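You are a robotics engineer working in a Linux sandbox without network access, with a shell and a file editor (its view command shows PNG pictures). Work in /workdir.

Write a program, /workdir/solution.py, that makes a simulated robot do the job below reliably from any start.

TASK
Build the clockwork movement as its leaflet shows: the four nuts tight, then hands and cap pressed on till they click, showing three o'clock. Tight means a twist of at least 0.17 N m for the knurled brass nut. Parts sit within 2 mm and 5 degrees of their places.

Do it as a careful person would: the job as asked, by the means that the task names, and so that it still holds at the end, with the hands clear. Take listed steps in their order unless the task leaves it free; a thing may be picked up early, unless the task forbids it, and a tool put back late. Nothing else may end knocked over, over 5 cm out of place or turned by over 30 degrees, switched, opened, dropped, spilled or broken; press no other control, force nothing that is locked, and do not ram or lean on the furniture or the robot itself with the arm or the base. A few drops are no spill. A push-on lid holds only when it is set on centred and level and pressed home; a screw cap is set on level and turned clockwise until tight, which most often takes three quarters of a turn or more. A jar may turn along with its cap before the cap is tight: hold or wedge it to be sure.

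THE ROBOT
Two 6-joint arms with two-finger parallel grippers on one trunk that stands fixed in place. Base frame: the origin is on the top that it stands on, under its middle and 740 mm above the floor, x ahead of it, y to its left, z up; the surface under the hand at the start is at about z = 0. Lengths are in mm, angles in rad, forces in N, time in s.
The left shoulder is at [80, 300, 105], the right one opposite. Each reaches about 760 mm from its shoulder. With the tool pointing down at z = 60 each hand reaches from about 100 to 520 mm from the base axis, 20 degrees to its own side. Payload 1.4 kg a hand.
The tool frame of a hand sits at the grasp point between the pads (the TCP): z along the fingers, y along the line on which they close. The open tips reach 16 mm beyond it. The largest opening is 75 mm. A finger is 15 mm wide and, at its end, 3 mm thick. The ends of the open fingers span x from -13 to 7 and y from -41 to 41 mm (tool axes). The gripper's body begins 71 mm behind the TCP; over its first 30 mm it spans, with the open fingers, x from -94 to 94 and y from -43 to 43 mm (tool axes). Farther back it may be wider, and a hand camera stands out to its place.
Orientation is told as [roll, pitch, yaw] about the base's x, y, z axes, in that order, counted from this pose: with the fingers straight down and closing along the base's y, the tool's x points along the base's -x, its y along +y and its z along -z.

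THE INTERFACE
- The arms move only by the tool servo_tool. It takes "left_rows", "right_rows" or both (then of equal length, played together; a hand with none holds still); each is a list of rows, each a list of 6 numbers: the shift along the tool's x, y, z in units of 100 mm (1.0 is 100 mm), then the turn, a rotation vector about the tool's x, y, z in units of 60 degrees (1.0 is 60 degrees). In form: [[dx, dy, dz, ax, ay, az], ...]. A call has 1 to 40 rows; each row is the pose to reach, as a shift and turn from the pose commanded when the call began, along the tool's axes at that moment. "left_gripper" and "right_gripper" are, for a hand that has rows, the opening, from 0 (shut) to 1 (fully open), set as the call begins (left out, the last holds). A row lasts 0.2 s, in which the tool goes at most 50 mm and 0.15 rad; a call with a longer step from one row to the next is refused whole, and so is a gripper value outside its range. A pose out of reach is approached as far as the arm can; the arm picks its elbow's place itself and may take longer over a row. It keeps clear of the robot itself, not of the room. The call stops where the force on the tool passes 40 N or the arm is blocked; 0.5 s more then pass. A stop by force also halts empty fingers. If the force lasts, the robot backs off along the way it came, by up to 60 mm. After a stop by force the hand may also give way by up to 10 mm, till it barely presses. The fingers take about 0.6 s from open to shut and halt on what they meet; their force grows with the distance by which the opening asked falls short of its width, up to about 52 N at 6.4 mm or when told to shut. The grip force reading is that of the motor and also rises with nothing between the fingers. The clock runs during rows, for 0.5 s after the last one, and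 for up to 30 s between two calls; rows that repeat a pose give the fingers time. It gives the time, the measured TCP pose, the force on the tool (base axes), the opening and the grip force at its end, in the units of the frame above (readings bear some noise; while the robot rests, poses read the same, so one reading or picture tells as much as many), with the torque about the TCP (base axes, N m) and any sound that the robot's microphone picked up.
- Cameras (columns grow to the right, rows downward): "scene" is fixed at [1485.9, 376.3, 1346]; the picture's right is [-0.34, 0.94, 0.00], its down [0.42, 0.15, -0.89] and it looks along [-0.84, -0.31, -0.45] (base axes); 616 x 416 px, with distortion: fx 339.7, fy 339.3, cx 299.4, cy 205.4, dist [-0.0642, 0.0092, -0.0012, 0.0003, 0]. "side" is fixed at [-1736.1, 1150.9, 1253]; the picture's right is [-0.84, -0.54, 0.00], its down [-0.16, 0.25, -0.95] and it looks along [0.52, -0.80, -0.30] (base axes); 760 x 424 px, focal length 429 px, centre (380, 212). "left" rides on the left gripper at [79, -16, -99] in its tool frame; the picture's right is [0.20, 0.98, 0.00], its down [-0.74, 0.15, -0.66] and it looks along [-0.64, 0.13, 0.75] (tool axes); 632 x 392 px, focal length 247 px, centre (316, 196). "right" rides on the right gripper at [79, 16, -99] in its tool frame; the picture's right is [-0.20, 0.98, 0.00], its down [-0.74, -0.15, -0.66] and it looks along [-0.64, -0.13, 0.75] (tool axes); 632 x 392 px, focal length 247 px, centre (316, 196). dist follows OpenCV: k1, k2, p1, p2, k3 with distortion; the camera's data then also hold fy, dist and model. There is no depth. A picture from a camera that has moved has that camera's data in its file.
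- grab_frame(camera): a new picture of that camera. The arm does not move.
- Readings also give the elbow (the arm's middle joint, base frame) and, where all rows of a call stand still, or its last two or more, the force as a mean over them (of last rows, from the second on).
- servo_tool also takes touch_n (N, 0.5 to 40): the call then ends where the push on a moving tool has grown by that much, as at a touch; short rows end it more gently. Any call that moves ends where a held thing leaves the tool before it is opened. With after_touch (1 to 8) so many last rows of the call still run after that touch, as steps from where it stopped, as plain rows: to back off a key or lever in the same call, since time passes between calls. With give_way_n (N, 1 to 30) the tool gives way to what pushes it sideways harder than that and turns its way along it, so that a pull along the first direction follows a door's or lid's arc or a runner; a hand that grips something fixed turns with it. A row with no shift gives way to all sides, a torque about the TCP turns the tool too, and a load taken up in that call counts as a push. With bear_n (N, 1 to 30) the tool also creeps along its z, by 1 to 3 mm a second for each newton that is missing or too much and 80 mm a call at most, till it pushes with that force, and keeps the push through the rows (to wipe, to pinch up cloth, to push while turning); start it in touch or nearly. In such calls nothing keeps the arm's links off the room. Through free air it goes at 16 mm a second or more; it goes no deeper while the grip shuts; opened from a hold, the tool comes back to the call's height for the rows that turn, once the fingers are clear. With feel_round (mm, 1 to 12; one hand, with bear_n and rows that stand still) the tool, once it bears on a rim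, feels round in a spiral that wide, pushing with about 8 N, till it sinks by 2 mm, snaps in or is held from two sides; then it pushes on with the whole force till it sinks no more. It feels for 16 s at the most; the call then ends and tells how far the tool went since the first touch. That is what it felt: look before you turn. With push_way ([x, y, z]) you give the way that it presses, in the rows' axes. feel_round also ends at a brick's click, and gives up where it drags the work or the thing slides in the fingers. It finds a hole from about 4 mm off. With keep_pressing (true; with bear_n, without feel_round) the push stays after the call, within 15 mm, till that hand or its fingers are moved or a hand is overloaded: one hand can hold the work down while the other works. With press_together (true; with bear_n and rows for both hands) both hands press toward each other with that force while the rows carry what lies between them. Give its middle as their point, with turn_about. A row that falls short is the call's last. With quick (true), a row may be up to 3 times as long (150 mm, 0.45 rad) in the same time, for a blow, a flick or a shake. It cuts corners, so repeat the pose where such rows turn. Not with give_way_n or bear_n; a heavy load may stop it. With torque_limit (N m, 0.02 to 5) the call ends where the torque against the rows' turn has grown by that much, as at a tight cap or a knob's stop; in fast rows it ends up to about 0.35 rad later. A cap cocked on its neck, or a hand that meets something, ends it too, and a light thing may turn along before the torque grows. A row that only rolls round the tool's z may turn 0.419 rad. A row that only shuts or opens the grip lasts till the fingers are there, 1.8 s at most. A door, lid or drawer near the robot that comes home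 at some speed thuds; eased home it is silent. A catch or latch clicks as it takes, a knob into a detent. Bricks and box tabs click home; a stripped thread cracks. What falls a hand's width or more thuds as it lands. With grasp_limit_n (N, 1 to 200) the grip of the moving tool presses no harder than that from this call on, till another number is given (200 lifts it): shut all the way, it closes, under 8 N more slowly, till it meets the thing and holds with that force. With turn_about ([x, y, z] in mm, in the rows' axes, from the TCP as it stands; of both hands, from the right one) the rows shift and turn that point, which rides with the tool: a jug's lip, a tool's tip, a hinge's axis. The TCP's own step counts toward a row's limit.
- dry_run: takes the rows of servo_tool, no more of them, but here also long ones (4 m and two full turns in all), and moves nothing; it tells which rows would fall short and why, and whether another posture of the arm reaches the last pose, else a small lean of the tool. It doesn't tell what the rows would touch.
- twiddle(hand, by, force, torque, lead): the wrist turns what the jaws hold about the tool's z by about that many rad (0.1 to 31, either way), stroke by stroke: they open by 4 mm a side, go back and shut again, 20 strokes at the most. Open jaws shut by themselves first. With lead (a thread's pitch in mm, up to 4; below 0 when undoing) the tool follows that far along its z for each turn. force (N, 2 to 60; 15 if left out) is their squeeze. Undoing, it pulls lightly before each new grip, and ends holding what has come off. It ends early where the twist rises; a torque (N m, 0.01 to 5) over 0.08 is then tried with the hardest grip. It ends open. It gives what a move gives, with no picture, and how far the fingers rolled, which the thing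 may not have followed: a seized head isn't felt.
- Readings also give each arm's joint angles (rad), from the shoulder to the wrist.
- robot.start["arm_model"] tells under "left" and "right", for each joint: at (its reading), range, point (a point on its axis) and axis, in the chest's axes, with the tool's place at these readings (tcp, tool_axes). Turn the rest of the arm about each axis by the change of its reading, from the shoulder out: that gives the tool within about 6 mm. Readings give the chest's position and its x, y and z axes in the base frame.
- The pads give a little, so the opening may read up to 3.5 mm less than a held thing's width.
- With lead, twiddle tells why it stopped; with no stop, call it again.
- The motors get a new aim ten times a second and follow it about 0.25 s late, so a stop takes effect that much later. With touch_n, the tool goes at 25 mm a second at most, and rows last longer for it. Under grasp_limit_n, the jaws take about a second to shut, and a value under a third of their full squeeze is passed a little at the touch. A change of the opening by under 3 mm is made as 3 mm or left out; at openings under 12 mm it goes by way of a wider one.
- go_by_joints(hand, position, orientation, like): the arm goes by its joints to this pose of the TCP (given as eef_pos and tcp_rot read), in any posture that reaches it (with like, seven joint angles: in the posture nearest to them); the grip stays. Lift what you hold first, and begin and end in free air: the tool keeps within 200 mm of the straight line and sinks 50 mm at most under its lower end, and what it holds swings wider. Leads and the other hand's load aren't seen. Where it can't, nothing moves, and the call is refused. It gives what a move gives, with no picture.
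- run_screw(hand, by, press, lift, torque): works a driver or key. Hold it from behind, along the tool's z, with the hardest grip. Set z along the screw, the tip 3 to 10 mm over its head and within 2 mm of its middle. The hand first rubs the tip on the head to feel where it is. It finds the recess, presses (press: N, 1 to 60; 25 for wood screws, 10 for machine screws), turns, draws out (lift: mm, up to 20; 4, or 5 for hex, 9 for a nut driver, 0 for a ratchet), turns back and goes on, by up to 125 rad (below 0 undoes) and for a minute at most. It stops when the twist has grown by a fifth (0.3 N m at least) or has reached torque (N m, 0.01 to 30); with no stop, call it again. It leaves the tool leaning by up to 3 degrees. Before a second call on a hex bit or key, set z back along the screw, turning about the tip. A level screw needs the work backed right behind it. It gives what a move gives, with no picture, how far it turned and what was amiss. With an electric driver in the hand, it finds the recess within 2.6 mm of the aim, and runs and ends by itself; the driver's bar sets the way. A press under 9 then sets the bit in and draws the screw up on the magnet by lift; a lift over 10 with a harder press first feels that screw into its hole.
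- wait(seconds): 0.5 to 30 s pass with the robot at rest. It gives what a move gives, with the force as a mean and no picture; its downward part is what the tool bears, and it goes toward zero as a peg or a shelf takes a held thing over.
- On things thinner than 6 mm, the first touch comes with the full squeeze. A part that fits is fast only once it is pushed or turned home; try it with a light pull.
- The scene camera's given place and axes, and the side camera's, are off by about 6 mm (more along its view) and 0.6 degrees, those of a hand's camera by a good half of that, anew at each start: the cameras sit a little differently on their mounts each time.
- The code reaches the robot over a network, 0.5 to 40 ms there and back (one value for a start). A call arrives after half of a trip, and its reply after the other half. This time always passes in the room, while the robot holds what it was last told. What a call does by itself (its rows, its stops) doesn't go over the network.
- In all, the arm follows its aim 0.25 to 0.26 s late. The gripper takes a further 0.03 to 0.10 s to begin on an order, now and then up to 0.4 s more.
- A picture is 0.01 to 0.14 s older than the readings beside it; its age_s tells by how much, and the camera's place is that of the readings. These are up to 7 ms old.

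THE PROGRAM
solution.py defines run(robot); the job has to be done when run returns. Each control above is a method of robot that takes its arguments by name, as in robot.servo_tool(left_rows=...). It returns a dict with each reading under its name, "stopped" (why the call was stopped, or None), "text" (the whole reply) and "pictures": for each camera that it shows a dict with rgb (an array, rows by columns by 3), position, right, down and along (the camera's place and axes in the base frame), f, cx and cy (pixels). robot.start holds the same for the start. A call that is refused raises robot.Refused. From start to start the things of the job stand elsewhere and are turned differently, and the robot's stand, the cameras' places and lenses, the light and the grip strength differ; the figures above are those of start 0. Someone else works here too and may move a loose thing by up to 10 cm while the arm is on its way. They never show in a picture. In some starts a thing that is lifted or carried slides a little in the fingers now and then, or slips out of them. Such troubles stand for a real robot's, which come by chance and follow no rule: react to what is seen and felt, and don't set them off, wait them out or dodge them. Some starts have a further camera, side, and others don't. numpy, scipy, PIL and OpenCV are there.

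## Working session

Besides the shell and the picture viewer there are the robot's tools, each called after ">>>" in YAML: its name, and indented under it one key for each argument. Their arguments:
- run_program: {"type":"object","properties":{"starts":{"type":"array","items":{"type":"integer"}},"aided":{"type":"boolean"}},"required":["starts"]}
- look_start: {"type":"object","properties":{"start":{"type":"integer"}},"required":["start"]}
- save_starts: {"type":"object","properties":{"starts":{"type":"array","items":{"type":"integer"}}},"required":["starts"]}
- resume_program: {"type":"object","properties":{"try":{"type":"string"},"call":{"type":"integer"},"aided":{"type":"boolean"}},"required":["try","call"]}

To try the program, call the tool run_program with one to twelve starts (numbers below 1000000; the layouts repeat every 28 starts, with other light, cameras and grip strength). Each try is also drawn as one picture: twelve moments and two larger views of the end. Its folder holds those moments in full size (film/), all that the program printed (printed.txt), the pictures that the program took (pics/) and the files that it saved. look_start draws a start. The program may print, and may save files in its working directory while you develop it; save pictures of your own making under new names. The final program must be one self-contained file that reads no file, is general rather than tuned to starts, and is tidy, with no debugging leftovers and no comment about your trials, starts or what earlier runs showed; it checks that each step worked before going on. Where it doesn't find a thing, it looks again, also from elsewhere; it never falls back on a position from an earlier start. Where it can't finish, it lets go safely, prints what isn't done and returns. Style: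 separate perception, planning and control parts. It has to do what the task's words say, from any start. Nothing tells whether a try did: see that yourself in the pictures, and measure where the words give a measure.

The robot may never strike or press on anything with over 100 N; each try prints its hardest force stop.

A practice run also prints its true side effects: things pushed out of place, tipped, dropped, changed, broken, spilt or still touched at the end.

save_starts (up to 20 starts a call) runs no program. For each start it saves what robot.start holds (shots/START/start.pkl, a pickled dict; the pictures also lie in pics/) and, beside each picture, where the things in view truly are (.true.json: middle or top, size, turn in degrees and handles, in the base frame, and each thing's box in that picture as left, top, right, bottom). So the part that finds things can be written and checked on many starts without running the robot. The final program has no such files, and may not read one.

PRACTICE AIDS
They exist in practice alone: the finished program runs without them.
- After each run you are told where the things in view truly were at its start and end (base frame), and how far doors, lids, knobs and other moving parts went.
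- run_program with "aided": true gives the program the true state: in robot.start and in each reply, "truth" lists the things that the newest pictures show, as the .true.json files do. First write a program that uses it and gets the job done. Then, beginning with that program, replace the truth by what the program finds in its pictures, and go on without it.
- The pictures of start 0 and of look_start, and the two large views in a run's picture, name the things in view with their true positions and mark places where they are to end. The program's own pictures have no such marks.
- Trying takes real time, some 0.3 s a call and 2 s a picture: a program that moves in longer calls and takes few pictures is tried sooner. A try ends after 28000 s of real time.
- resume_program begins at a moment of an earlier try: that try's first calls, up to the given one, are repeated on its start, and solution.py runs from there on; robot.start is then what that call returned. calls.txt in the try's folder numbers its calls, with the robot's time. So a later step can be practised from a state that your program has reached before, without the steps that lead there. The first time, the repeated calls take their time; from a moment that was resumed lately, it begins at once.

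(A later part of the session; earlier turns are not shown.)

```bash
cd /workdir; ls; ls dev dev/src runs; cat dev/mk.sh; cat dev/hook.py; cat dev/x_survey.py
```

```text
dev
pics
runs
shots
solution.py
start0
dev:
armerr.py
cams4.pkl
cams4.py
cams4_raw.pkl
fing0.py
fing1.py
fing2.py
fixframe.py
g1.py
g2.py
g3.py
geom_bp.py
hook.py
kin.py
leaf.py
leaflet.png
lib0.py
lib1.py
mk.sh
mont.py
ortho.py
parfit.py
plan_survey.py
sfm.py
sfm4.pkl
showlog.py
src
use.py
x_survey.py

dev/src:
00_head.py
10_shape.py
15_parts.py
20_fit.py
30_arm.py
35_world.py
50_hand.py

runs:
003_start4
004_start4
005_start4
006_start4
007_start4
008_start0
008_start1
008_start12
008_start15
008_start19
008_start20
008_start23
008_start24
008_start6
008_start8
#!/bin/bash
# usage: mk.sh [extra files]  -> builds solution.py
cd /workdir/dev; python - "$@" <<'P'
import sys,glob
parts=[open(f).read().strip('\n') for f in sorted(glob.glob('src/*.py'))+sys.argv[1:]]
open('/workdir/solution.py','w').write('\n\n\n'.join(parts)+'\n')
P

# ---------------------------------------------------------------- development harness
import pickle, time, sys
np.set_printoptions(precision=2, suppress=True, linewidth=220)
class Spy:
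    def __init__(s, robot):
        s._r = robot; s.start = robot.start; s.Refused = robot.Refused; s.n = globals().get('CALL0', 0); s.log = []
    def __getattr__(s, name):
        f = getattr(s._r, name)
        def call(**kw):
            r = f(**kw); s.n += 1
            s.log.append((s.n, name, kw, {k: v for k, v in r.items() if k != 'pictures'}))
            return r
        return call
SV={'left':[(0,0.3,1.35,1.3,1.57,0),(0.35,-0.35,1.9,1.4,1.45,0.2),(0.8,0.1,1.5,1.3,1.45,1.55),(0.5,-0.3,1.85,1.2,1.3,1.25),(0.15,0.2,1.35,1.4,1.2,0.65),(-0.15,-0.05,1.75,1.05,1.2,0.75),(0.0,-0.35,1.9,1.4,1.5,0)],
'right':[(0,0.3,1.35,1.3,1.57,0),(0.05,-0.3,1.85,1.35,1.6,0),(0.2,-0.4,1.95,1.3,1.6,-1.45),(0.8,-0.4,2.0,1.3,1.9,-1.55),(0.9,-0.1,1.6,1.4,1.65,-0.15),(0.85,0.05,1.7,1.05,1.25,1.7),(0.5,0.3,1.4,1.35,1.15,1.35),(0.5,0.1,1.45,1.35,1.25,0.35)]}
def run(robot):
    robot=Spy(robot); B=Belief(); out=[]
    H={s:Hand(robot,s,B) for s in SV}
    for s,h in H.items():
        h.read(robot.log[-1][3]) if robot.log else None
        for k,q in enumerate(SV[s]):
            ok=h.follow([np.array(q)],opening=0 if k else 75); sh=h.shoot(); out.append((s,sh.picture.rgb,sh.joints,sh.opening))
            print(s,ok,(h.tool.true_joints()-q)*1000,(h.aim-h.tool.joints)*1000)
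    st=dict(robot.start); st['pictures']={k:v for k,v in st['pictures'].items() if k in SV}
    pickle.dump((st,out),open('survey.pkl','wb'))
```

```bash
cd /workdir/dev/src; wc -l *; cat 00_head.py 10_shape.py 15_parts.py
```

```text
   87 00_head.py
  142 10_shape.py
  196 15_parts.py
  176 20_fit.py
   79 30_arm.py
  147 35_world.py
  105 50_hand.py
  932 total
"""Builds the clockwork movement with two soft arms and their hand cameras.

Perception fits edge models of the parts to the hand cameras' pictures and, from the
same fits, learns how far each arm truly is from its readings. Planning picks grips
and paths that the arms can reach. Control moves in closed loop and seats each part
by feel. Lengths are in mm, angles in rad, forces in N; poses are 4 x 4 matrices.
"""
from dataclasses import dataclass

import cv2
import numpy as np
from scipy.spatial.transform import Rotation

# =============================================================================
# Geometry
# =============================================================================

X, Y, Z = np.eye(3)
TOOL_DOWN = np.diag([-1.0, 1.0, -1.0])


def unit(v):
    return v / np.maximum(np.linalg.norm(v, axis=-1, keepdims=True), 1e-12)


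def skew(v):
    return np.array([[0, -v[2], v[1]], [v[2], 0, -v[0]], [-v[1], v[0], 0]])


def turn(rotvec):
    angle = np.linalg.norm(rotvec)
    k = skew(rotvec / max(angle, 1e-12))
    return np.eye(3) + np.sin(angle) * k + (1 - np.cos(angle)) * k @ k


def rotvec(matrix):
    return cv2.Rodrigues(np.ascontiguousarray(matrix))[0].ravel()


def wrap(angle, period=2 * np.pi):
    return (angle + period / 2) % period - period / 2


def pose(position=(0, 0, 0), rotation=np.eye(3)):
    result = np.eye(4)
    result[:3, :3], result[:3, 3] = rotation, position
    return result


def flat(x, y, z, yaw=0.0):
    return pose((x, y, z), turn(Z * yaw))


def inverse(frame):
    return pose(-frame[:3, :3].T @ frame[:3, 3], frame[:3, :3].T)


def carry(frame, points):
    return np.asarray(points, float) @ frame[:3, :3].T + frame[:3, 3]


def nudged(frame, twist):
    """The pose shifted by twist[:3] and turned about its own origin by twist[3:]."""
    return pose(frame[:3, 3] + twist[:3], turn(twist[3:]) @ frame[:3, :3])


def shifted(frame, shift):
    return pose(frame[:3, 3] + shift, frame[:3, :3])


def twist_between(start, end):
    return np.r_[end[:3, 3] - start[:3, 3], rotvec(end[:3, :3] @ start[:3, :3].T)]


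def yaw_of(frame):
    return np.arctan2(frame[1, 0] - frame[0, 1], frame[0, 0] + frame[1, 1])


def tilt_of(frame):
    return np.arccos(np.clip(frame[2, 2], -1, 1))


def spread(shift, angle):
    """Covariance of a twist from its standard deviations (one or three of each)."""
    return np.diag(np.r_[np.broadcast_to(shift, 3), np.broadcast_to(angle, 3)] ** 2)


# =============================================================================
# Perception: shapes of the parts
# =============================================================================

class Shape:
    """A part as sampled edges, upright round rods and solids that hide what is behind."""

    def __init__(self, step=3.0):
        self.step = step
        self.edges = np.zeros((0, 12))   # point, tangent, normals of the two faces
        self.rods = np.zeros((0, 5))     # x, y, z, radius, slope of the radius
        self.drums = np.zeros((0, 5))    # x, y, radius, foot, top
        self.blocks = np.zeros((0, 7))   # x, y, half length, half width, yaw, foot, top

    def add_edges(self, points, tangents, face_a, face_b):
        columns = np.broadcast_arrays(points, tangents, face_a, face_b)
        self.edges = np.r_[self.edges, np.concatenate(columns, axis=1)]

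    def line(self, start, end, face_a, face_b):
        start, end = np.array(start, float), np.array(end, float)
        count = max(1, round(np.linalg.norm(end - start) / self.step))
        share = (np.arange(count)[:, None] + 0.5) / count
        self.add_edges(start + (end - start) * share, unit(end - start), face_a, face_b)

    def outline(self, corners, top=None, foot=None):
        """Upper and lower edges of a polygon: anticlockwise for a body, else a hole."""
        for a, b in zip(corners, [*corners[1:], corners[0]]):
            outward = unit(np.array([b[1] - a[1], a[0] - b[0], 0.0]))
            for z, face in ((top, Z), (foot, -Z)):
                if z is not None:
                    self.line((*a, z), (*b, z), outward, face)

    def circle(self, radius, z, face=Z, at=(0, 0), hole=False):
        count = max(12, round(2 * np.pi * radius / self.step))
        angles = np.arange(count) * 2 * np.pi / count
        radial = np.c_[np.cos(angles), np.sin(angles), np.zeros(count)]
        self.add_edges(np.r_[at, z] + radius * radial, np.cross(Z, radial),
                       face if hole else radial, face)

    def rod(self, profile, at=(0, 0)):
        """Sides of a turned piece, given as (z, radius) from its foot upwards."""
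        for (z0, r0), (z1, r1) in zip(profile, profile[1:]):
            count = max(2, round((z1 - z0) / self.step))
            share = (np.arange(count) + 0.5) / count
            rows = np.broadcast_arrays(*at, z0 + (z1 - z0) * share, r0 + (r1 - r0) * share,
                                       (r1 - r0) / (z1 - z0))
            self.rods = np.r_[self.rods, np.transpose(rows)]
            self.drum((r0 + r1) / 2, z0, z1, at)

    def cylinder(self, radius, foot, top, at=(0, 0), bore=None):
        self.rod([(foot, radius), (top, radius)], at)
        self.circle(radius, top, Z, at)
        self.circle(radius, foot, -Z, at)
        if bore:
            self.circle(bore, top, Z, at, hole=True)

    def drum(self, radius, foot, top, at=(0, 0)):
        self.drums = np.r_[self.drums, [[*at, radius, foot, top]]]

    def block(self, half, foot, top, at=(0, 0), yaw=0.0):
        self.blocks = np.r_[self.blocks, [[*at, *half, yaw, foot, top]]]

    def bar(self, start, end, width, foot, top):
        start, end = np.array(start, float), np.array(end, float)
        way = end - start
        self.block((np.linalg.norm(way) / 2, width / 2), foot, top, (start + end) / 2,
                   np.arctan2(way[1], way[0]))

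    def ring(self, inner, outer, foot, top, pieces=16):
        middle = (inner + outer) / 2
        for k in range(pieces):
            angles = (k + np.array([-0.05, 1.05])) * 2 * np.pi / pieces
            self.bar(*polar(middle, angles), outer - inner - 0.6, foot, top)

    def distance(self, points):
        """From each point (in the part's frame) to the nearest solid; below 0 inside."""
        points, drums, blocks = points[..., None, :], self.drums, self.blocks

        def gap(*sides):
            sides = np.array(sides)
            return np.linalg.norm(np.maximum(sides, 0), axis=0) + np.minimum(sides.max(0), 0)

        z = points[..., 2]
        to_drums = gap(np.linalg.norm(points[..., :2] - drums[:, :2], axis=-1) - drums[:, 2],
                       np.maximum(drums[:, 3] - z, z - drums[:, 4]))
        dx, dy = points[..., 0] - blocks[:, 0], points[..., 1] - blocks[:, 1]
        cos, sin = np.cos(blocks[:, 4]), np.sin(blocks[:, 4])
        to_blocks = gap(np.abs(dx * cos + dy * sin) - blocks[:, 2],
                        np.abs(dy * cos - dx * sin) - blocks[:, 3],
                        np.maximum(blocks[:, 5] - z, z - blocks[:, 6]))
        return np.concatenate([to_drums, to_blocks], axis=-1).min(-1)

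    def contours(self, eye):
        """Points and tangents of the edges that face an eye (in the part's frame)."""
        sight = unit(eye - self.edges[:, :3])
        facing = np.maximum((sight * self.edges[:, 6:9]).sum(1),
                            (sight * self.edges[:, 9:]).sum(1)) > 0.05
        points, tangents = [self.edges[facing, :3]], [self.edges[facing, 3:6]]
        offset = eye - self.rods[:, :3]
        radius, slope = self.rods[:, 3], self.rods[:, 4]
        cosine = (radius + slope * offset[:, 2]) / (np.hypot(offset[:, 0], offset[:, 1]) + 1e-9)
        seen = np.abs(cosine) < 0.95
        for side in (-1, 1):
            angle = np.arctan2(offset[seen, 1], offset[seen, 0]) + side * np.arccos(cosine[seen])
            radial = np.c_[np.cos(angle), np.sin(angle), np.zeros(len(angle))]
            points.append(self.rods[seen, :3] + radius[seen, None] * radial)
            tangents.append(unit(Z + slope[seen, None] * radial))
        return np.concatenate(points), np.concatenate(tangents)

    def hides(self, points, eye, grow):
        """Which points (in the part's frame) lie behind its solids, grown by so much."""
        way = (eye - points)[:, None, :] + 1e-9
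        start = points[:, None, :]

        def slab(origin, speed, low, high):
            a, b = (low - grow - origin) / speed, (high + grow - origin) / speed
            return np.minimum(a, b), np.maximum(a, b)

        enter, leave = slab(start[..., 2], way[..., 2], self.drums[:, 3], self.drums[:, 4])
        offset, level = start[..., :2] - self.drums[:, :2], way[..., :2]
        nearest = -(offset * level).sum(-1) / (level ** 2).sum(-1)
        enter, leave = np.maximum(enter, 0), np.minimum(leave, 1)
        closest = offset + np.clip(nearest, enter, leave)[..., None] * level
        hidden = ((enter < leave) & (np.linalg.norm(closest, axis=-1) < self.drums[:, 2] + grow))
        blocks = self.blocks
        enter, leave = slab(start[..., 2], way[..., 2], blocks[:, 5], blocks[:, 6])
        offset = start[..., :2] - blocks[:, :2]
        for half, yaw in ((blocks[:, 2], blocks[:, 4]), (blocks[:, 3], blocks[:, 4] + np.pi / 2)):
            axis = np.c_[np.cos(yaw), np.sin(yaw)]
            near, far = slab((offset * axis).sum(-1), (level * axis).sum(-1), -half, half)
            enter, leave = np.maximum(enter, near), np.minimum(leave, far)
        return hidden.any(1) | (np.maximum(enter, 0) < np.minimum(leave, 1)).any(1)


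def rectangle(half_x, half_y, at=(0, 0)):
    return [(at[0] + sx * half_x, at[1] + sy * half_y)
            for sx, sy in ((1, 1), (-1, 1), (-1, -1), (1, -1))]



def polar(radius, angle):
    return radius * np.stack([np.cos(angle), np.sin(angle)], axis=-1)
# The kit. Each part's frame lies under its middle hole as it is to be fitted:
# x toward XII, z up. Heights of places are counted from the table.

PLATE_TOP, PIN_TOP, ARBOR_TOP = 21.0, 74.0, 118.0
PILLAR_TOP, STUD_TOP, FRAME_THICKNESS = 76.3, 93.0, 3.0
PINS = {"great wheel": (-48.8, 0), "minute wheel": (0, 0), "small wheel": (27.7, 27.25),
        "escape wheel": (48, 0), "anchor": (82, 0)}
STUDS = rectangle(80, 52)
TUBE_RADIUS, TUBE_LENGTH = 6.3, 54.0


def back_plate_shape():
    shape = Shape(5.0)
    shape.outline(rectangle(108, 78), foot=0.5)
    shape.outline(rectangle(107, 76.6), top=17.5)
    shape.outline(rectangle(96, 65), top=PLATE_TOP)
    shape.block((108, 78), 0, 16.5)
    shape.block((96, 65), 10, PLATE_TOP)
    shape.step = 3.5
    for at in PINS.values():
        top = ARBOR_TOP if at == (0, 0) else PIN_TOP
        shape.rod([(PLATE_TOP + 1, 2.4), (top - 4, 2.4), (top - 1, 1.5)], at)
    for at in STUDS:
        shape.rod([(PLATE_TOP, 7.8), (39.6, 4.1), (48.3, 6.9), (60.9, 4.2), (PILLAR_TOP, 8)], at)
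        shape.circle(7.8, PLATE_TOP, -Z, at)
        shape.circle(8, PILLAR_TOP, Z, at)
        shape.cylinder(2.6, PILLAR_TOP, STUD_TOP, at)
    return shape


def tube_shape(bare_from, bare_to):
    """The steel tube of a wheel or the anchor, covered between these heights."""
    shape = Shape(2.0)
    shape.rod([(0, TUBE_RADIUS), (bare_to, TUBE_RADIUS)])
    shape.rod([(bare_from, TUBE_RADIUS), (TUBE_LENGTH - 0.5, TUBE_RADIUS)])
    shape.circle(TUBE_RADIUS, 0, -Z)
    shape.circle(TUBE_RADIUS - 0.2, TUBE_LENGTH)
    shape.circle(2.45, TUBE_LENGTH, hole=True)
    shape.drum(TUBE_RADIUS, 0, TUBE_LENGTH)
    return shape


def wheel_shape(spokes, inner, outer, top, barrel=0.0):
    shape = tube_shape(top + 4, max(top - 16, 2))
    collar, half_spoke = 9.5, 2.1
    shape.circle(collar, top + 0.9)
    shape.drum(collar, top - 3, top + 1)
    shape.drum(barrel, 0, top - 4)
    shape.ring(inner, outer, top - 3, top)
    shape.step = 3.0
    shape.circle(outer, top)
    for first in np.arange(spokes) * 2 * np.pi / spokes - np.pi / 2:
        def arc(radius, count):
            inset = np.arcsin(half_spoke / radius)
            return polar(radius, first + np.linspace(inset, 2 * np.pi / spokes - inset, count))
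        window = [arc(collar, 2)[0], *arc(inner, 8), arc(collar, 2)[1]]
        for a, b in zip(window, window[1:]):
            shape.line((*a, top), (*b, top), Z, Z)
        shape.bar(polar(8, first), polar(inner, first), 2 * half_spoke, top - 3, top)
    return shape


def anchor_shape():
    foot, top = 32.5, 36.9
    shape = tube_shape(top, foot)
    arm = [(2, 6.9), (-9.1, 28), (-23.6, 25.6), (-29.6, 21.2), (-12.7, 22.7), (-3.6, 5.5)]
    for side in (1, -1):
        shape.outline([(x, side * y) for x, y in arm][::side], top, foot)
        shape.bar((-0.5, side * 5), (-10.5, side * 25.3), 4.8, foot, top)
        shape.bar((-10.5, side * 25.3), (-26, side * 23), 4, foot, top)
    return shape


def front_plate_shape():
    shape, top = Shape(4.5), FRAME_THICKNESS
    for side in (1, -1):
        shape.outline(rectangle(89, 8, (0, side * 52)), top, 0)
        shape.block((89, 8), 0, top, (0, side * 52))
        shape.block((7, 44), 0, top, (side * 80, 0))
        for z, face in ((top, Z), (0, -Z)):
            shape.line((side * 87, -44, z), (side * 87, 44, z), X * side, face)
            for half in (1, -1):
                shape.line((side * 73, half * 5, z), (side * 73, half * 44, z), -X * side, face)
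                shape.line((side * 6, half * 9, z), (side * 6, half * 44, z), X * side, face)
                shape.line((side * 9, half * 5, z), (side * 73, half * 5, z), Y * half, face)
        shape.rod([(top, 2), (10, 2)], (0, side * 52))
    shape.block((73, 5), 0, top)
    shape.block((6, 44), 0, top)
    for at in STUDS:
        shape.circle(3.3, top, Z, at, hole=True)
    shape.step = 2.5
    shape.cylinder(10.2, top, 13.8, bore=2.55)
    return shape


def dial_shape():
    inner, outer, foot, top = 41.6, 62.0, 8.5, 11.0
    shape = Shape(5.0)
    shape.circle(outer, top)
    shape.circle(outer, foot, -Z)
    shape.circle(inner, top, hole=True)
    shape.ring(inner, outer, foot, top, pieces=20)
    shape.step = 1.2
    for side in (1, -1):
        shape.line((62.5, side * 7.4, 10.6), (71, side * 0.8, 10.6), Z, Z)
        shape.drum(5.4, 0, foot, (0, side * 52))
        shape.drum(3.5, 0, foot, (side * 52, 0))
    return shape


def hand_shape(hub, neck, widest, half_width, length):
    shape, level = Shape(1.5), 2.0
    shape.cylinder(hub, 0, 8, bore=2.25)
    side = [(hub, 1.6), (neck, 1.7), (widest, half_width), (length, 0.2)]
    for a, b in zip(side, side[1:]):
        for sign in (1, -1):
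            shape.line((a[0], sign * a[1], level), (b[0], sign * b[1], level), Z, Z)
    shape.bar((0, 0), (length - 3, 0), 3.2, level - 1, level)
    shape.bar((widest - 2, 0), (widest + 4, 0), 1.4 * half_width, level - 1, level)
    return shape


def nut_shape():
    shape = Shape(1.5)
    shape.cylinder(12.1, 3.2, 13, bore=2.9)
    return shape


def cap_shape():
    shape = Shape(1.2)
    shape.rod([(0, 6.75), (8.8, 6.75), (10.1, 6.45)])
    shape.circle(6.75, 0, -Z)
    shape.circle(6.45, 10.1)
    return shape


@dataclass(eq=False)
class Kind:
    name: str
    shape: Shape
    colour: str
    face: float          # height of the face by which it is found
    rest: float          # height at which it waits
    symmetry: int        # like positions in a turn; 0 for a round part

    def __post_init__(self):
        self.skin = self.shape.edges[::max(1, len(self.shape.edges) // 70), :3]
        self.radius = np.linalg.norm(self.shape.edges[:, :2], axis=1).max()
        self.height = max(self.shape.drums[:, 4].max(), self.shape.edges[:, 2].max())


BACK_PLATE = Kind("back plate", back_plate_shape(), "brass", PLATE_TOP, 0, 1)
WHEELS = [Kind("great wheel", wheel_shape(6, 35, 40.2, 15, barrel=19), "brass", 15, 10, 6),
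          Kind("minute wheel", wheel_shape(5, 25, 30.2, 22), "brass", 22, 10, 5),
          Kind("small wheel", wheel_shape(4, 20, 25.2, 29), "brass", 29, 10, 4),
          Kind("escape wheel", wheel_shape(3, 14, 17.6, 36), "brass", 36, 10, 3),
          Kind("anchor", anchor_shape(), "blue", 36.9, 10, 1)]
FRONT_PLATE = Kind("front plate", front_plate_shape(), "brass", FRAME_THICKNESS, 14, 2)
DIAL = Kind("dial", dial_shape(), "white", 11, 0, 1)
NUT = Kind("nut", nut_shape(), "brass", 13, 0, 0)
HOUR_HAND = Kind("hour hand", hand_shape(7.8, 26, 30, 5.8, 41.3), "blue", 2, 0, 1)
MINUTE_HAND = Kind("minute hand", hand_shape(6.8, 43.5, 47, 3.1, 58.5), "blue", 2, 0, 1)
CAP = Kind("cap", cap_shape(), "brass", 10, 0, 0)
KIT = [BACK_PLATE, FRONT_PLATE, DIAL, *WHEELS, HOUR_HAND, MINUTE_HAND, NUT, NUT, NUT, NUT, CAP]

# The gripper in its tool frame. A finger's sections, from the tip: z, x of the side
# toward the camera, x of the far side, and y of its two faces from half the opening.
FINGER = [(14.3, 6.2, -5.6, 0.0, 2.5), (-12.5, 6.2, -29.0, 0.6, 7.3), (-48.0, 6.2, -61.0, 3.0, 22.1)]
FULL_OPENING = 75.0


def finger_corners(opening, side):
    """Per section: the inner and outer corner toward the camera, then the far ones."""
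    return np.array([[(x, side * (opening / 2 + y), z)
                      for x, y in ((near, inner), (near, outer), (far, inner + 3), (far, inner))]
                     for z, near, far, inner, outer in FINGER])


def open_fingers_shape(opening):
    shape = Shape(2.0)
    for side in (1, -1):
        tip, knee, root = finger_corners(opening, side)
        for a, b in ((tip[0], tip[1]), (tip[0], tip[3]), (tip[1], knee[1]), (tip[3], knee[3]),
                     (knee[1], root[1]), (knee[3], (knee[3] + root[3]) / 2)):
            shape.line(a, b, X, X)
    return shape


def gripper_hulls(opening):
    """Convex pieces of the gripper that its own camera sees."""
    hulls = [np.array([(x, y, z) for x in (-60, 16) for z in (-56, -95)
                       for y in np.array([-1, 1]) * max(opening / 2 + 28, 48)])]
    for side in (1, -1):
        tip, knee, root = finger_corners(opening, side)
        hulls += [np.r_[tip, knee], np.r_[knee, root], np.r_[root, root + (0, side * 3, -14)]]
    return hulls
```

```bash
cd /workdir/dev/src; cat 20_fit.py 30_arm.py
```

```text
# =============================================================================
# Perception: fitting a shape to a picture
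# =============================================================================

ORIENTATIONS = 8


class Picture:
    """A hand camera's picture with its colour edges, sorted by their direction."""

    def __init__(self, data):
        self.focal, self.centre = data["f"], np.array([data["cx"], data["cy"]]) - 0.5
        self.rgb = np.ascontiguousarray(data["rgb"][..., :3])
        if "dist" in data:
            def lens(focal_y):
                return np.array([[self.focal, 0, self.centre[0]],
                                 [0, focal_y, self.centre[1]], [0, 0, 1]])
            self.rgb = cv2.undistort(self.rgb, lens(data["fy"]), np.array(data["dist"]),
                                     None, lens(self.focal))
        self.height, self.width = self.rgb.shape[:2]
        self.lab = cv2.cvtColor(self.rgb.astype(np.float32) / 255, cv2.COLOR_RGB2LAB)
        smooth = cv2.GaussianBlur(self.lab * np.float32([1, 1.2, 1.2]), (0, 0), 0.6)
        self.slope_x = cv2.Scharr(smooth, cv2.CV_32F, 1, 0) / 32
        self.slope_y = cv2.Scharr(smooth, cv2.CV_32F, 0, 1) / 32
        self.blind = np.zeros((self.height, self.width), np.uint8)
        self.evidence_maps = {}

    def project(self, points):
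        depth = np.maximum(points[..., 2:], 1.0)
        return points[..., :2] / depth * self.focal + self.centre

    def sees(self, pixels, margin=4):
        column, row = np.moveaxis(np.rint(pixels).astype(int), -1, 0)
        inside = ((column >= margin) & (column < self.width - margin)
                  & (row >= margin) & (row < self.height - margin))
        return inside & (self.blind[row * inside, column * inside] == 0)

    def read(self, image, pixels):
        grid = np.asarray(pixels, np.float32)
        values = cv2.remap(image, grid.reshape(len(grid), -1, 2), None, cv2.INTER_CUBIC,
                           borderMode=cv2.BORDER_REPLICATE)
        return values.reshape(grid.shape[:-1] + image.shape[2:])

    @staticmethod
    def edge_strength(slope_x, slope_y, nx, ny):
        """Colour change across an edge, less part of the change along it."""
        across = np.linalg.norm(slope_x * nx + slope_y * ny, axis=-1)
        along = np.linalg.norm(slope_y * nx - slope_x * ny, axis=-1)
        return np.maximum(across - 0.8 * along, 0)

    def evidence(self, pixels, normals, blur):
        """How well edges with these normals are borne out within about `blur` pixels."""
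        if blur not in self.evidence_maps:
            maps = []
            for angle in np.arange(ORIENTATIONS) * np.pi / ORIENTATIONS:
                strength = self.edge_strength(self.slope_x, self.slope_y,
                                              np.float32(np.cos(angle)), np.float32(np.sin(angle)))
                level = strength ** 2 / (strength ** 2 + 9)
                size = 2 * (blur // 2) + 1
                level = cv2.dilate(level, np.ones((size, size)))
                maps.append(cv2.GaussianBlur(level, (0, 0), 0.6 * blur))
            maps = np.array(maps)
            maps -= 0.5 * maps.mean(0)
            self.evidence_maps[blur] = maps
        angle = np.arctan2(normals[..., 1], normals[..., 0])
        layer = np.rint(angle * ORIENTATIONS / np.pi).astype(int) % ORIENTATIONS
        column, row = np.moveaxis(np.rint(pixels).astype(int), -1, 0)
        return self.evidence_maps[blur][layer, row.clip(0, self.height - 1),
                                        column.clip(0, self.width - 1)]

    def edges_near(self, pixels, normals, reach):
        """Offsets along the normals, and strengths, of the edges near some pixels."""
        offsets = np.arange(-reach, reach + 0.1, 0.5)
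        grid = pixels[:, None] + offsets[:, None] * normals[:, None]
        sideways = (normals[:, ::-1] * [-1, 1])[:, None]
        slopes = [sum(self.read(image, grid + k * sideways) for k in (-1, 0, 1)) / 3
                  for image in (self.slope_x, self.slope_y)]
        strength = self.edge_strength(*slopes, normals[:, :1, None], normals[:, 1:, None])
        before, here, after = strength[:, :-2], strength[:, 1:-1], strength[:, 2:]
        peak = (here > before) & (here >= after)
        fine = 0.25 * (after - before) / np.maximum(2 * here - before - after, 1e-6)
        return offsets[1:-1] + fine * peak, peak * here ** 2 / (here ** 2 + 4)


@dataclass
class Outline:
    """The visible edge points of a shape at one pose, as a picture shows them."""
    pixels: np.ndarray
    normals: np.ndarray
    motion: np.ndarray   # change of each pixel with the shape's twist


@dataclass
class Fit:
    frame: np.ndarray
    information: np.ndarray
    support: float       # share of the visible edge points that the picture bears out
    count: int


def visible_points(picture, camera, shape, frame, others):
    eye = carry(inverse(frame), camera[:3, 3])
    local, tangents = shape.contours(eye)
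    points, tangents = carry(frame, local), tangents @ frame[:3, :3].T
    seen = carry(inverse(camera), points)
    keep = (seen[:, 2] > 25) & picture.sees(picture.project(seen))
    keep[keep] = ~shape.hides(local[keep], eye, -0.6)
    for other, other_frame in others:
        back = inverse(other_frame)
        keep[keep] = ~other.hides(carry(back, points[keep]), carry(back, camera[:3, 3]), -0.1)
    return points[keep], tangents[keep]


def trace(picture, camera, shape, frame, others=()):
    points, tangents = visible_points(picture, camera, shape, frame, others)
    seen = carry(inverse(camera), points)
    lens = np.zeros((len(seen), 2, 3))
    lens[:, 0, 0] = lens[:, 1, 1] = 1
    lens[:, :, 2] = -seen[:, :2] / seen[:, 2:]
    lens = (lens * picture.focal / seen[:, 2:, None]) @ camera[:3, :3].T
    along = unit(np.einsum("nij,nj->ni", lens, tangents))
    swing = np.cross((points - frame[:3, 3])[:, None], lens)
    return Outline(picture.project(seen), along[:, ::-1] * [1, -1],
                   np.concatenate([lens, swing], axis=2))


def rough_twist(picture, outline, covariance, reach):
    """The twist under the prior that best lays an outline on edges, by random search."""
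    rng = np.random.default_rng(0)
    some = rng.permutation(len(outline.pixels))[:260]
    pixels, normals, motion = outline.pixels[some], outline.normals[some], outline.motion[some]
    gram = np.einsum("nij,nik->jk", motion, motion) / len(some)
    prior = np.linalg.inv(covariance)
    scatter = np.linalg.inv(prior + gram / reach ** 2)
    best = np.zeros((1, 6))
    while True:
        size = np.sqrt(np.trace(gram @ scatter))
        blur = 1 if size < 3.5 else 2 if size < 7 else 4
        draws = rng.standard_normal((900, 6)) @ np.linalg.cholesky(scatter).T
        twists = np.r_[best, best[np.arange(900) % len(best)] + draws]
        moved = pixels + np.einsum("nij,kj->kni", motion, twists)
        score = 60 * picture.evidence(moved, normals, blur).mean(1)
        score -= 0.5 * np.einsum("ki,ij,kj->k", twists, prior, twists)
        best = twists[np.argsort(-score)[:12]]
        if size < 1.5:
            return best[0]
        scatter = np.linalg.inv(2 * np.linalg.inv(scatter) + 2 * gram / size ** 2)


def fit_shape(picture, camera, shape, frame, covariance, others=(), reach=10.0):
    """Refines a shape's pose, known to this covariance, on a picture's edges."""
    outline = trace(picture, camera, shape, frame, others)
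    if len(outline.pixels) < 10:
        return Fit(frame, np.zeros((6, 6)), 0.0, 0)
    prior = np.linalg.inv(covariance)
    fitted = nudged(frame, rough_twist(picture, outline, covariance, reach))
    for blur in (1.5, 1.0, 0.7, 0.6):
        outline = trace(picture, camera, shape, fitted, others)
        count = len(outline.pixels)
        if count < 10:
            return Fit(frame, np.zeros((6, 6)), 0.0, 0)
        offsets, strengths = picture.edges_near(outline.pixels, outline.normals, 2 + 1.5 * blur)
        slope = np.einsum("ni,nij->nj", outline.normals, outline.motion)
        trust = 1 / (0.4 ** 2 * (1 + count / 40))
        drift, step = twist_between(frame, fitted), np.zeros(6)
        for _ in range(6):
            match = strengths * np.exp(-0.5 * ((offsets - (slope @ step)[:, None]) / blur) ** 2)
            total = match.sum(1)
            weight = trust * total / (total + 0.25)
            target = (match * offsets).sum(1) / (total + 1e-9)
            information = slope.T @ (weight[:, None] * slope)
            step = np.linalg.solve(information + prior, slope.T @ (weight * target) - prior @ drift)
        fitted = nudged(fitted, step)
    return Fit(fitted, information, float(match.max(1).mean()), count)


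# =============================================================================
# The arms' linkage
# =============================================================================

class Linkage:
    """An arm as the robot's own model gives it. Works on many postures at once."""

    TURNING = [0, 1, 3, 4, 5, 6]
    MASSES = np.array([1.3, 0.9, 0.46, 0.35, 0.7])

    def __init__(self, start, side):
        model, chest = start["arm_model"][side], np.array(start["chest position"])
        self.at = np.array(model["at"])[self.TURNING]
        self.low, self.high = np.array(model["range"])[self.TURNING].T
        self.points = np.array(model["point"])[self.TURNING] + chest
        self.axes = unit(np.array(model["axis"])[self.TURNING])
        axes = Rotation.from_matrix(np.transpose(model["tool_axes"])).as_matrix()
        self.tool = pose(np.array(model["tcp"]) + chest, axes)
        self.base = self.points[0, :2]

    def chain(self, joints):
        """The tool's pose, and a point on and the direction of each joint's axis."""
        angles = (np.asarray(joints) - self.at)[..., None, None]
        frame = np.broadcast_to(np.eye(4), angles.shape[:-3] + (4, 4))
        points, axes = [], []
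        for k, (point, axis) in enumerate(zip(self.points, self.axes)):
            points.append(frame[..., :3, :3] @ point + frame[..., :3, 3])
            axes.append(frame[..., :3, :3] @ axis)
            cross, angle = skew(axis), angles[..., k, :, :]
            change = np.sin(angle) * cross + (1 - np.cos(angle)) * (cross @ cross)
            step = np.zeros(frame.shape)
            step[..., :3, :3], step[..., :3, 3] = change, -change @ point
            frame = frame + frame @ step
        return frame @ self.tool, np.stack(points, -2), np.stack(axes, -2)

    def tool_at(self, joints):
        return self.chain(joints)[0]

    def motion(self, joints):
        """The tool's pose and its twist per unit of each joint (in columns)."""
        tool, points, axes = self.chain(joints)
        swing = np.cross(axes, tool[..., None, :3, 3] - points)
        return tool, np.swapaxes(np.concatenate([swing, axes], -1), -1, -2)

    def solve(self, targets, seed=None):
        """Joints for these tool poses and how far they are inside their ranges."""
        targets = np.asarray(targets)
        joints = np.array(np.broadcast_to(self.guess(targets) if seed is None else seed,
                                          targets.shape[:-2] + (6,)))
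        scale = np.array([300.0] * 3 + [1.0] * 3)
        for _ in range(25):
            tool, motion = self.motion(joints)
            twist = np.cross(tool[..., :3, :3], targets[..., :3, :3], axis=-2).sum(-1) / 2
            error = np.concatenate([targets[..., :3, 3] - tool[..., :3, 3], twist], -1) / scale
            if np.abs(error).max() < 1e-6:
                break
            motion = motion / scale[:, None]
            back = np.swapaxes(motion, -1, -2)
            step = np.linalg.solve(back @ motion + 1e-4 * np.eye(6), back @ error[..., None])[..., 0]
            joints += step * np.minimum(1, 0.4 / (np.abs(step).max(-1, keepdims=True) + 1e-12))
        margin = np.minimum(joints - self.low, self.high - joints).min(-1)
        return joints, np.where(np.abs(error).max(-1) < 1e-3, margin, -1.0)

    def guess(self, targets):
        offset = targets[..., :2, 3] - self.base
        bearing = np.arctan2(offset[..., 1], offset[..., 0])
        heading = np.arctan2(-targets[..., 0, 1], targets[..., 1, 1])
        joints = np.zeros(targets.shape[:-2] + (6,)) + (0, 0.3, 1.5, 1.1, np.pi / 2, 0)
        joints[..., 0] = bearing * self.axes[0, 2]
        joints[..., 5] = wrap(heading - bearing) * np.sign(self.axes[5, 2])
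        return joints

    def loads(self, joints):
        """Rough torques (N m) of the arm's own weight on its joints."""
        tool, points, axes = self.chain(joints)
        middles = np.r_[(points[1:4] + points[2:5]) / 2, [points[5], carry(tool, (8, 0, -90))]]
        weights = -9.81e-3 * self.MASSES[:, None] * Z
        return np.array([0] + [np.cross(middles[k - 1:] - points[k], weights[k - 1:]).sum(0) @ axes[k]
                               for k in range(1, 6)])
```

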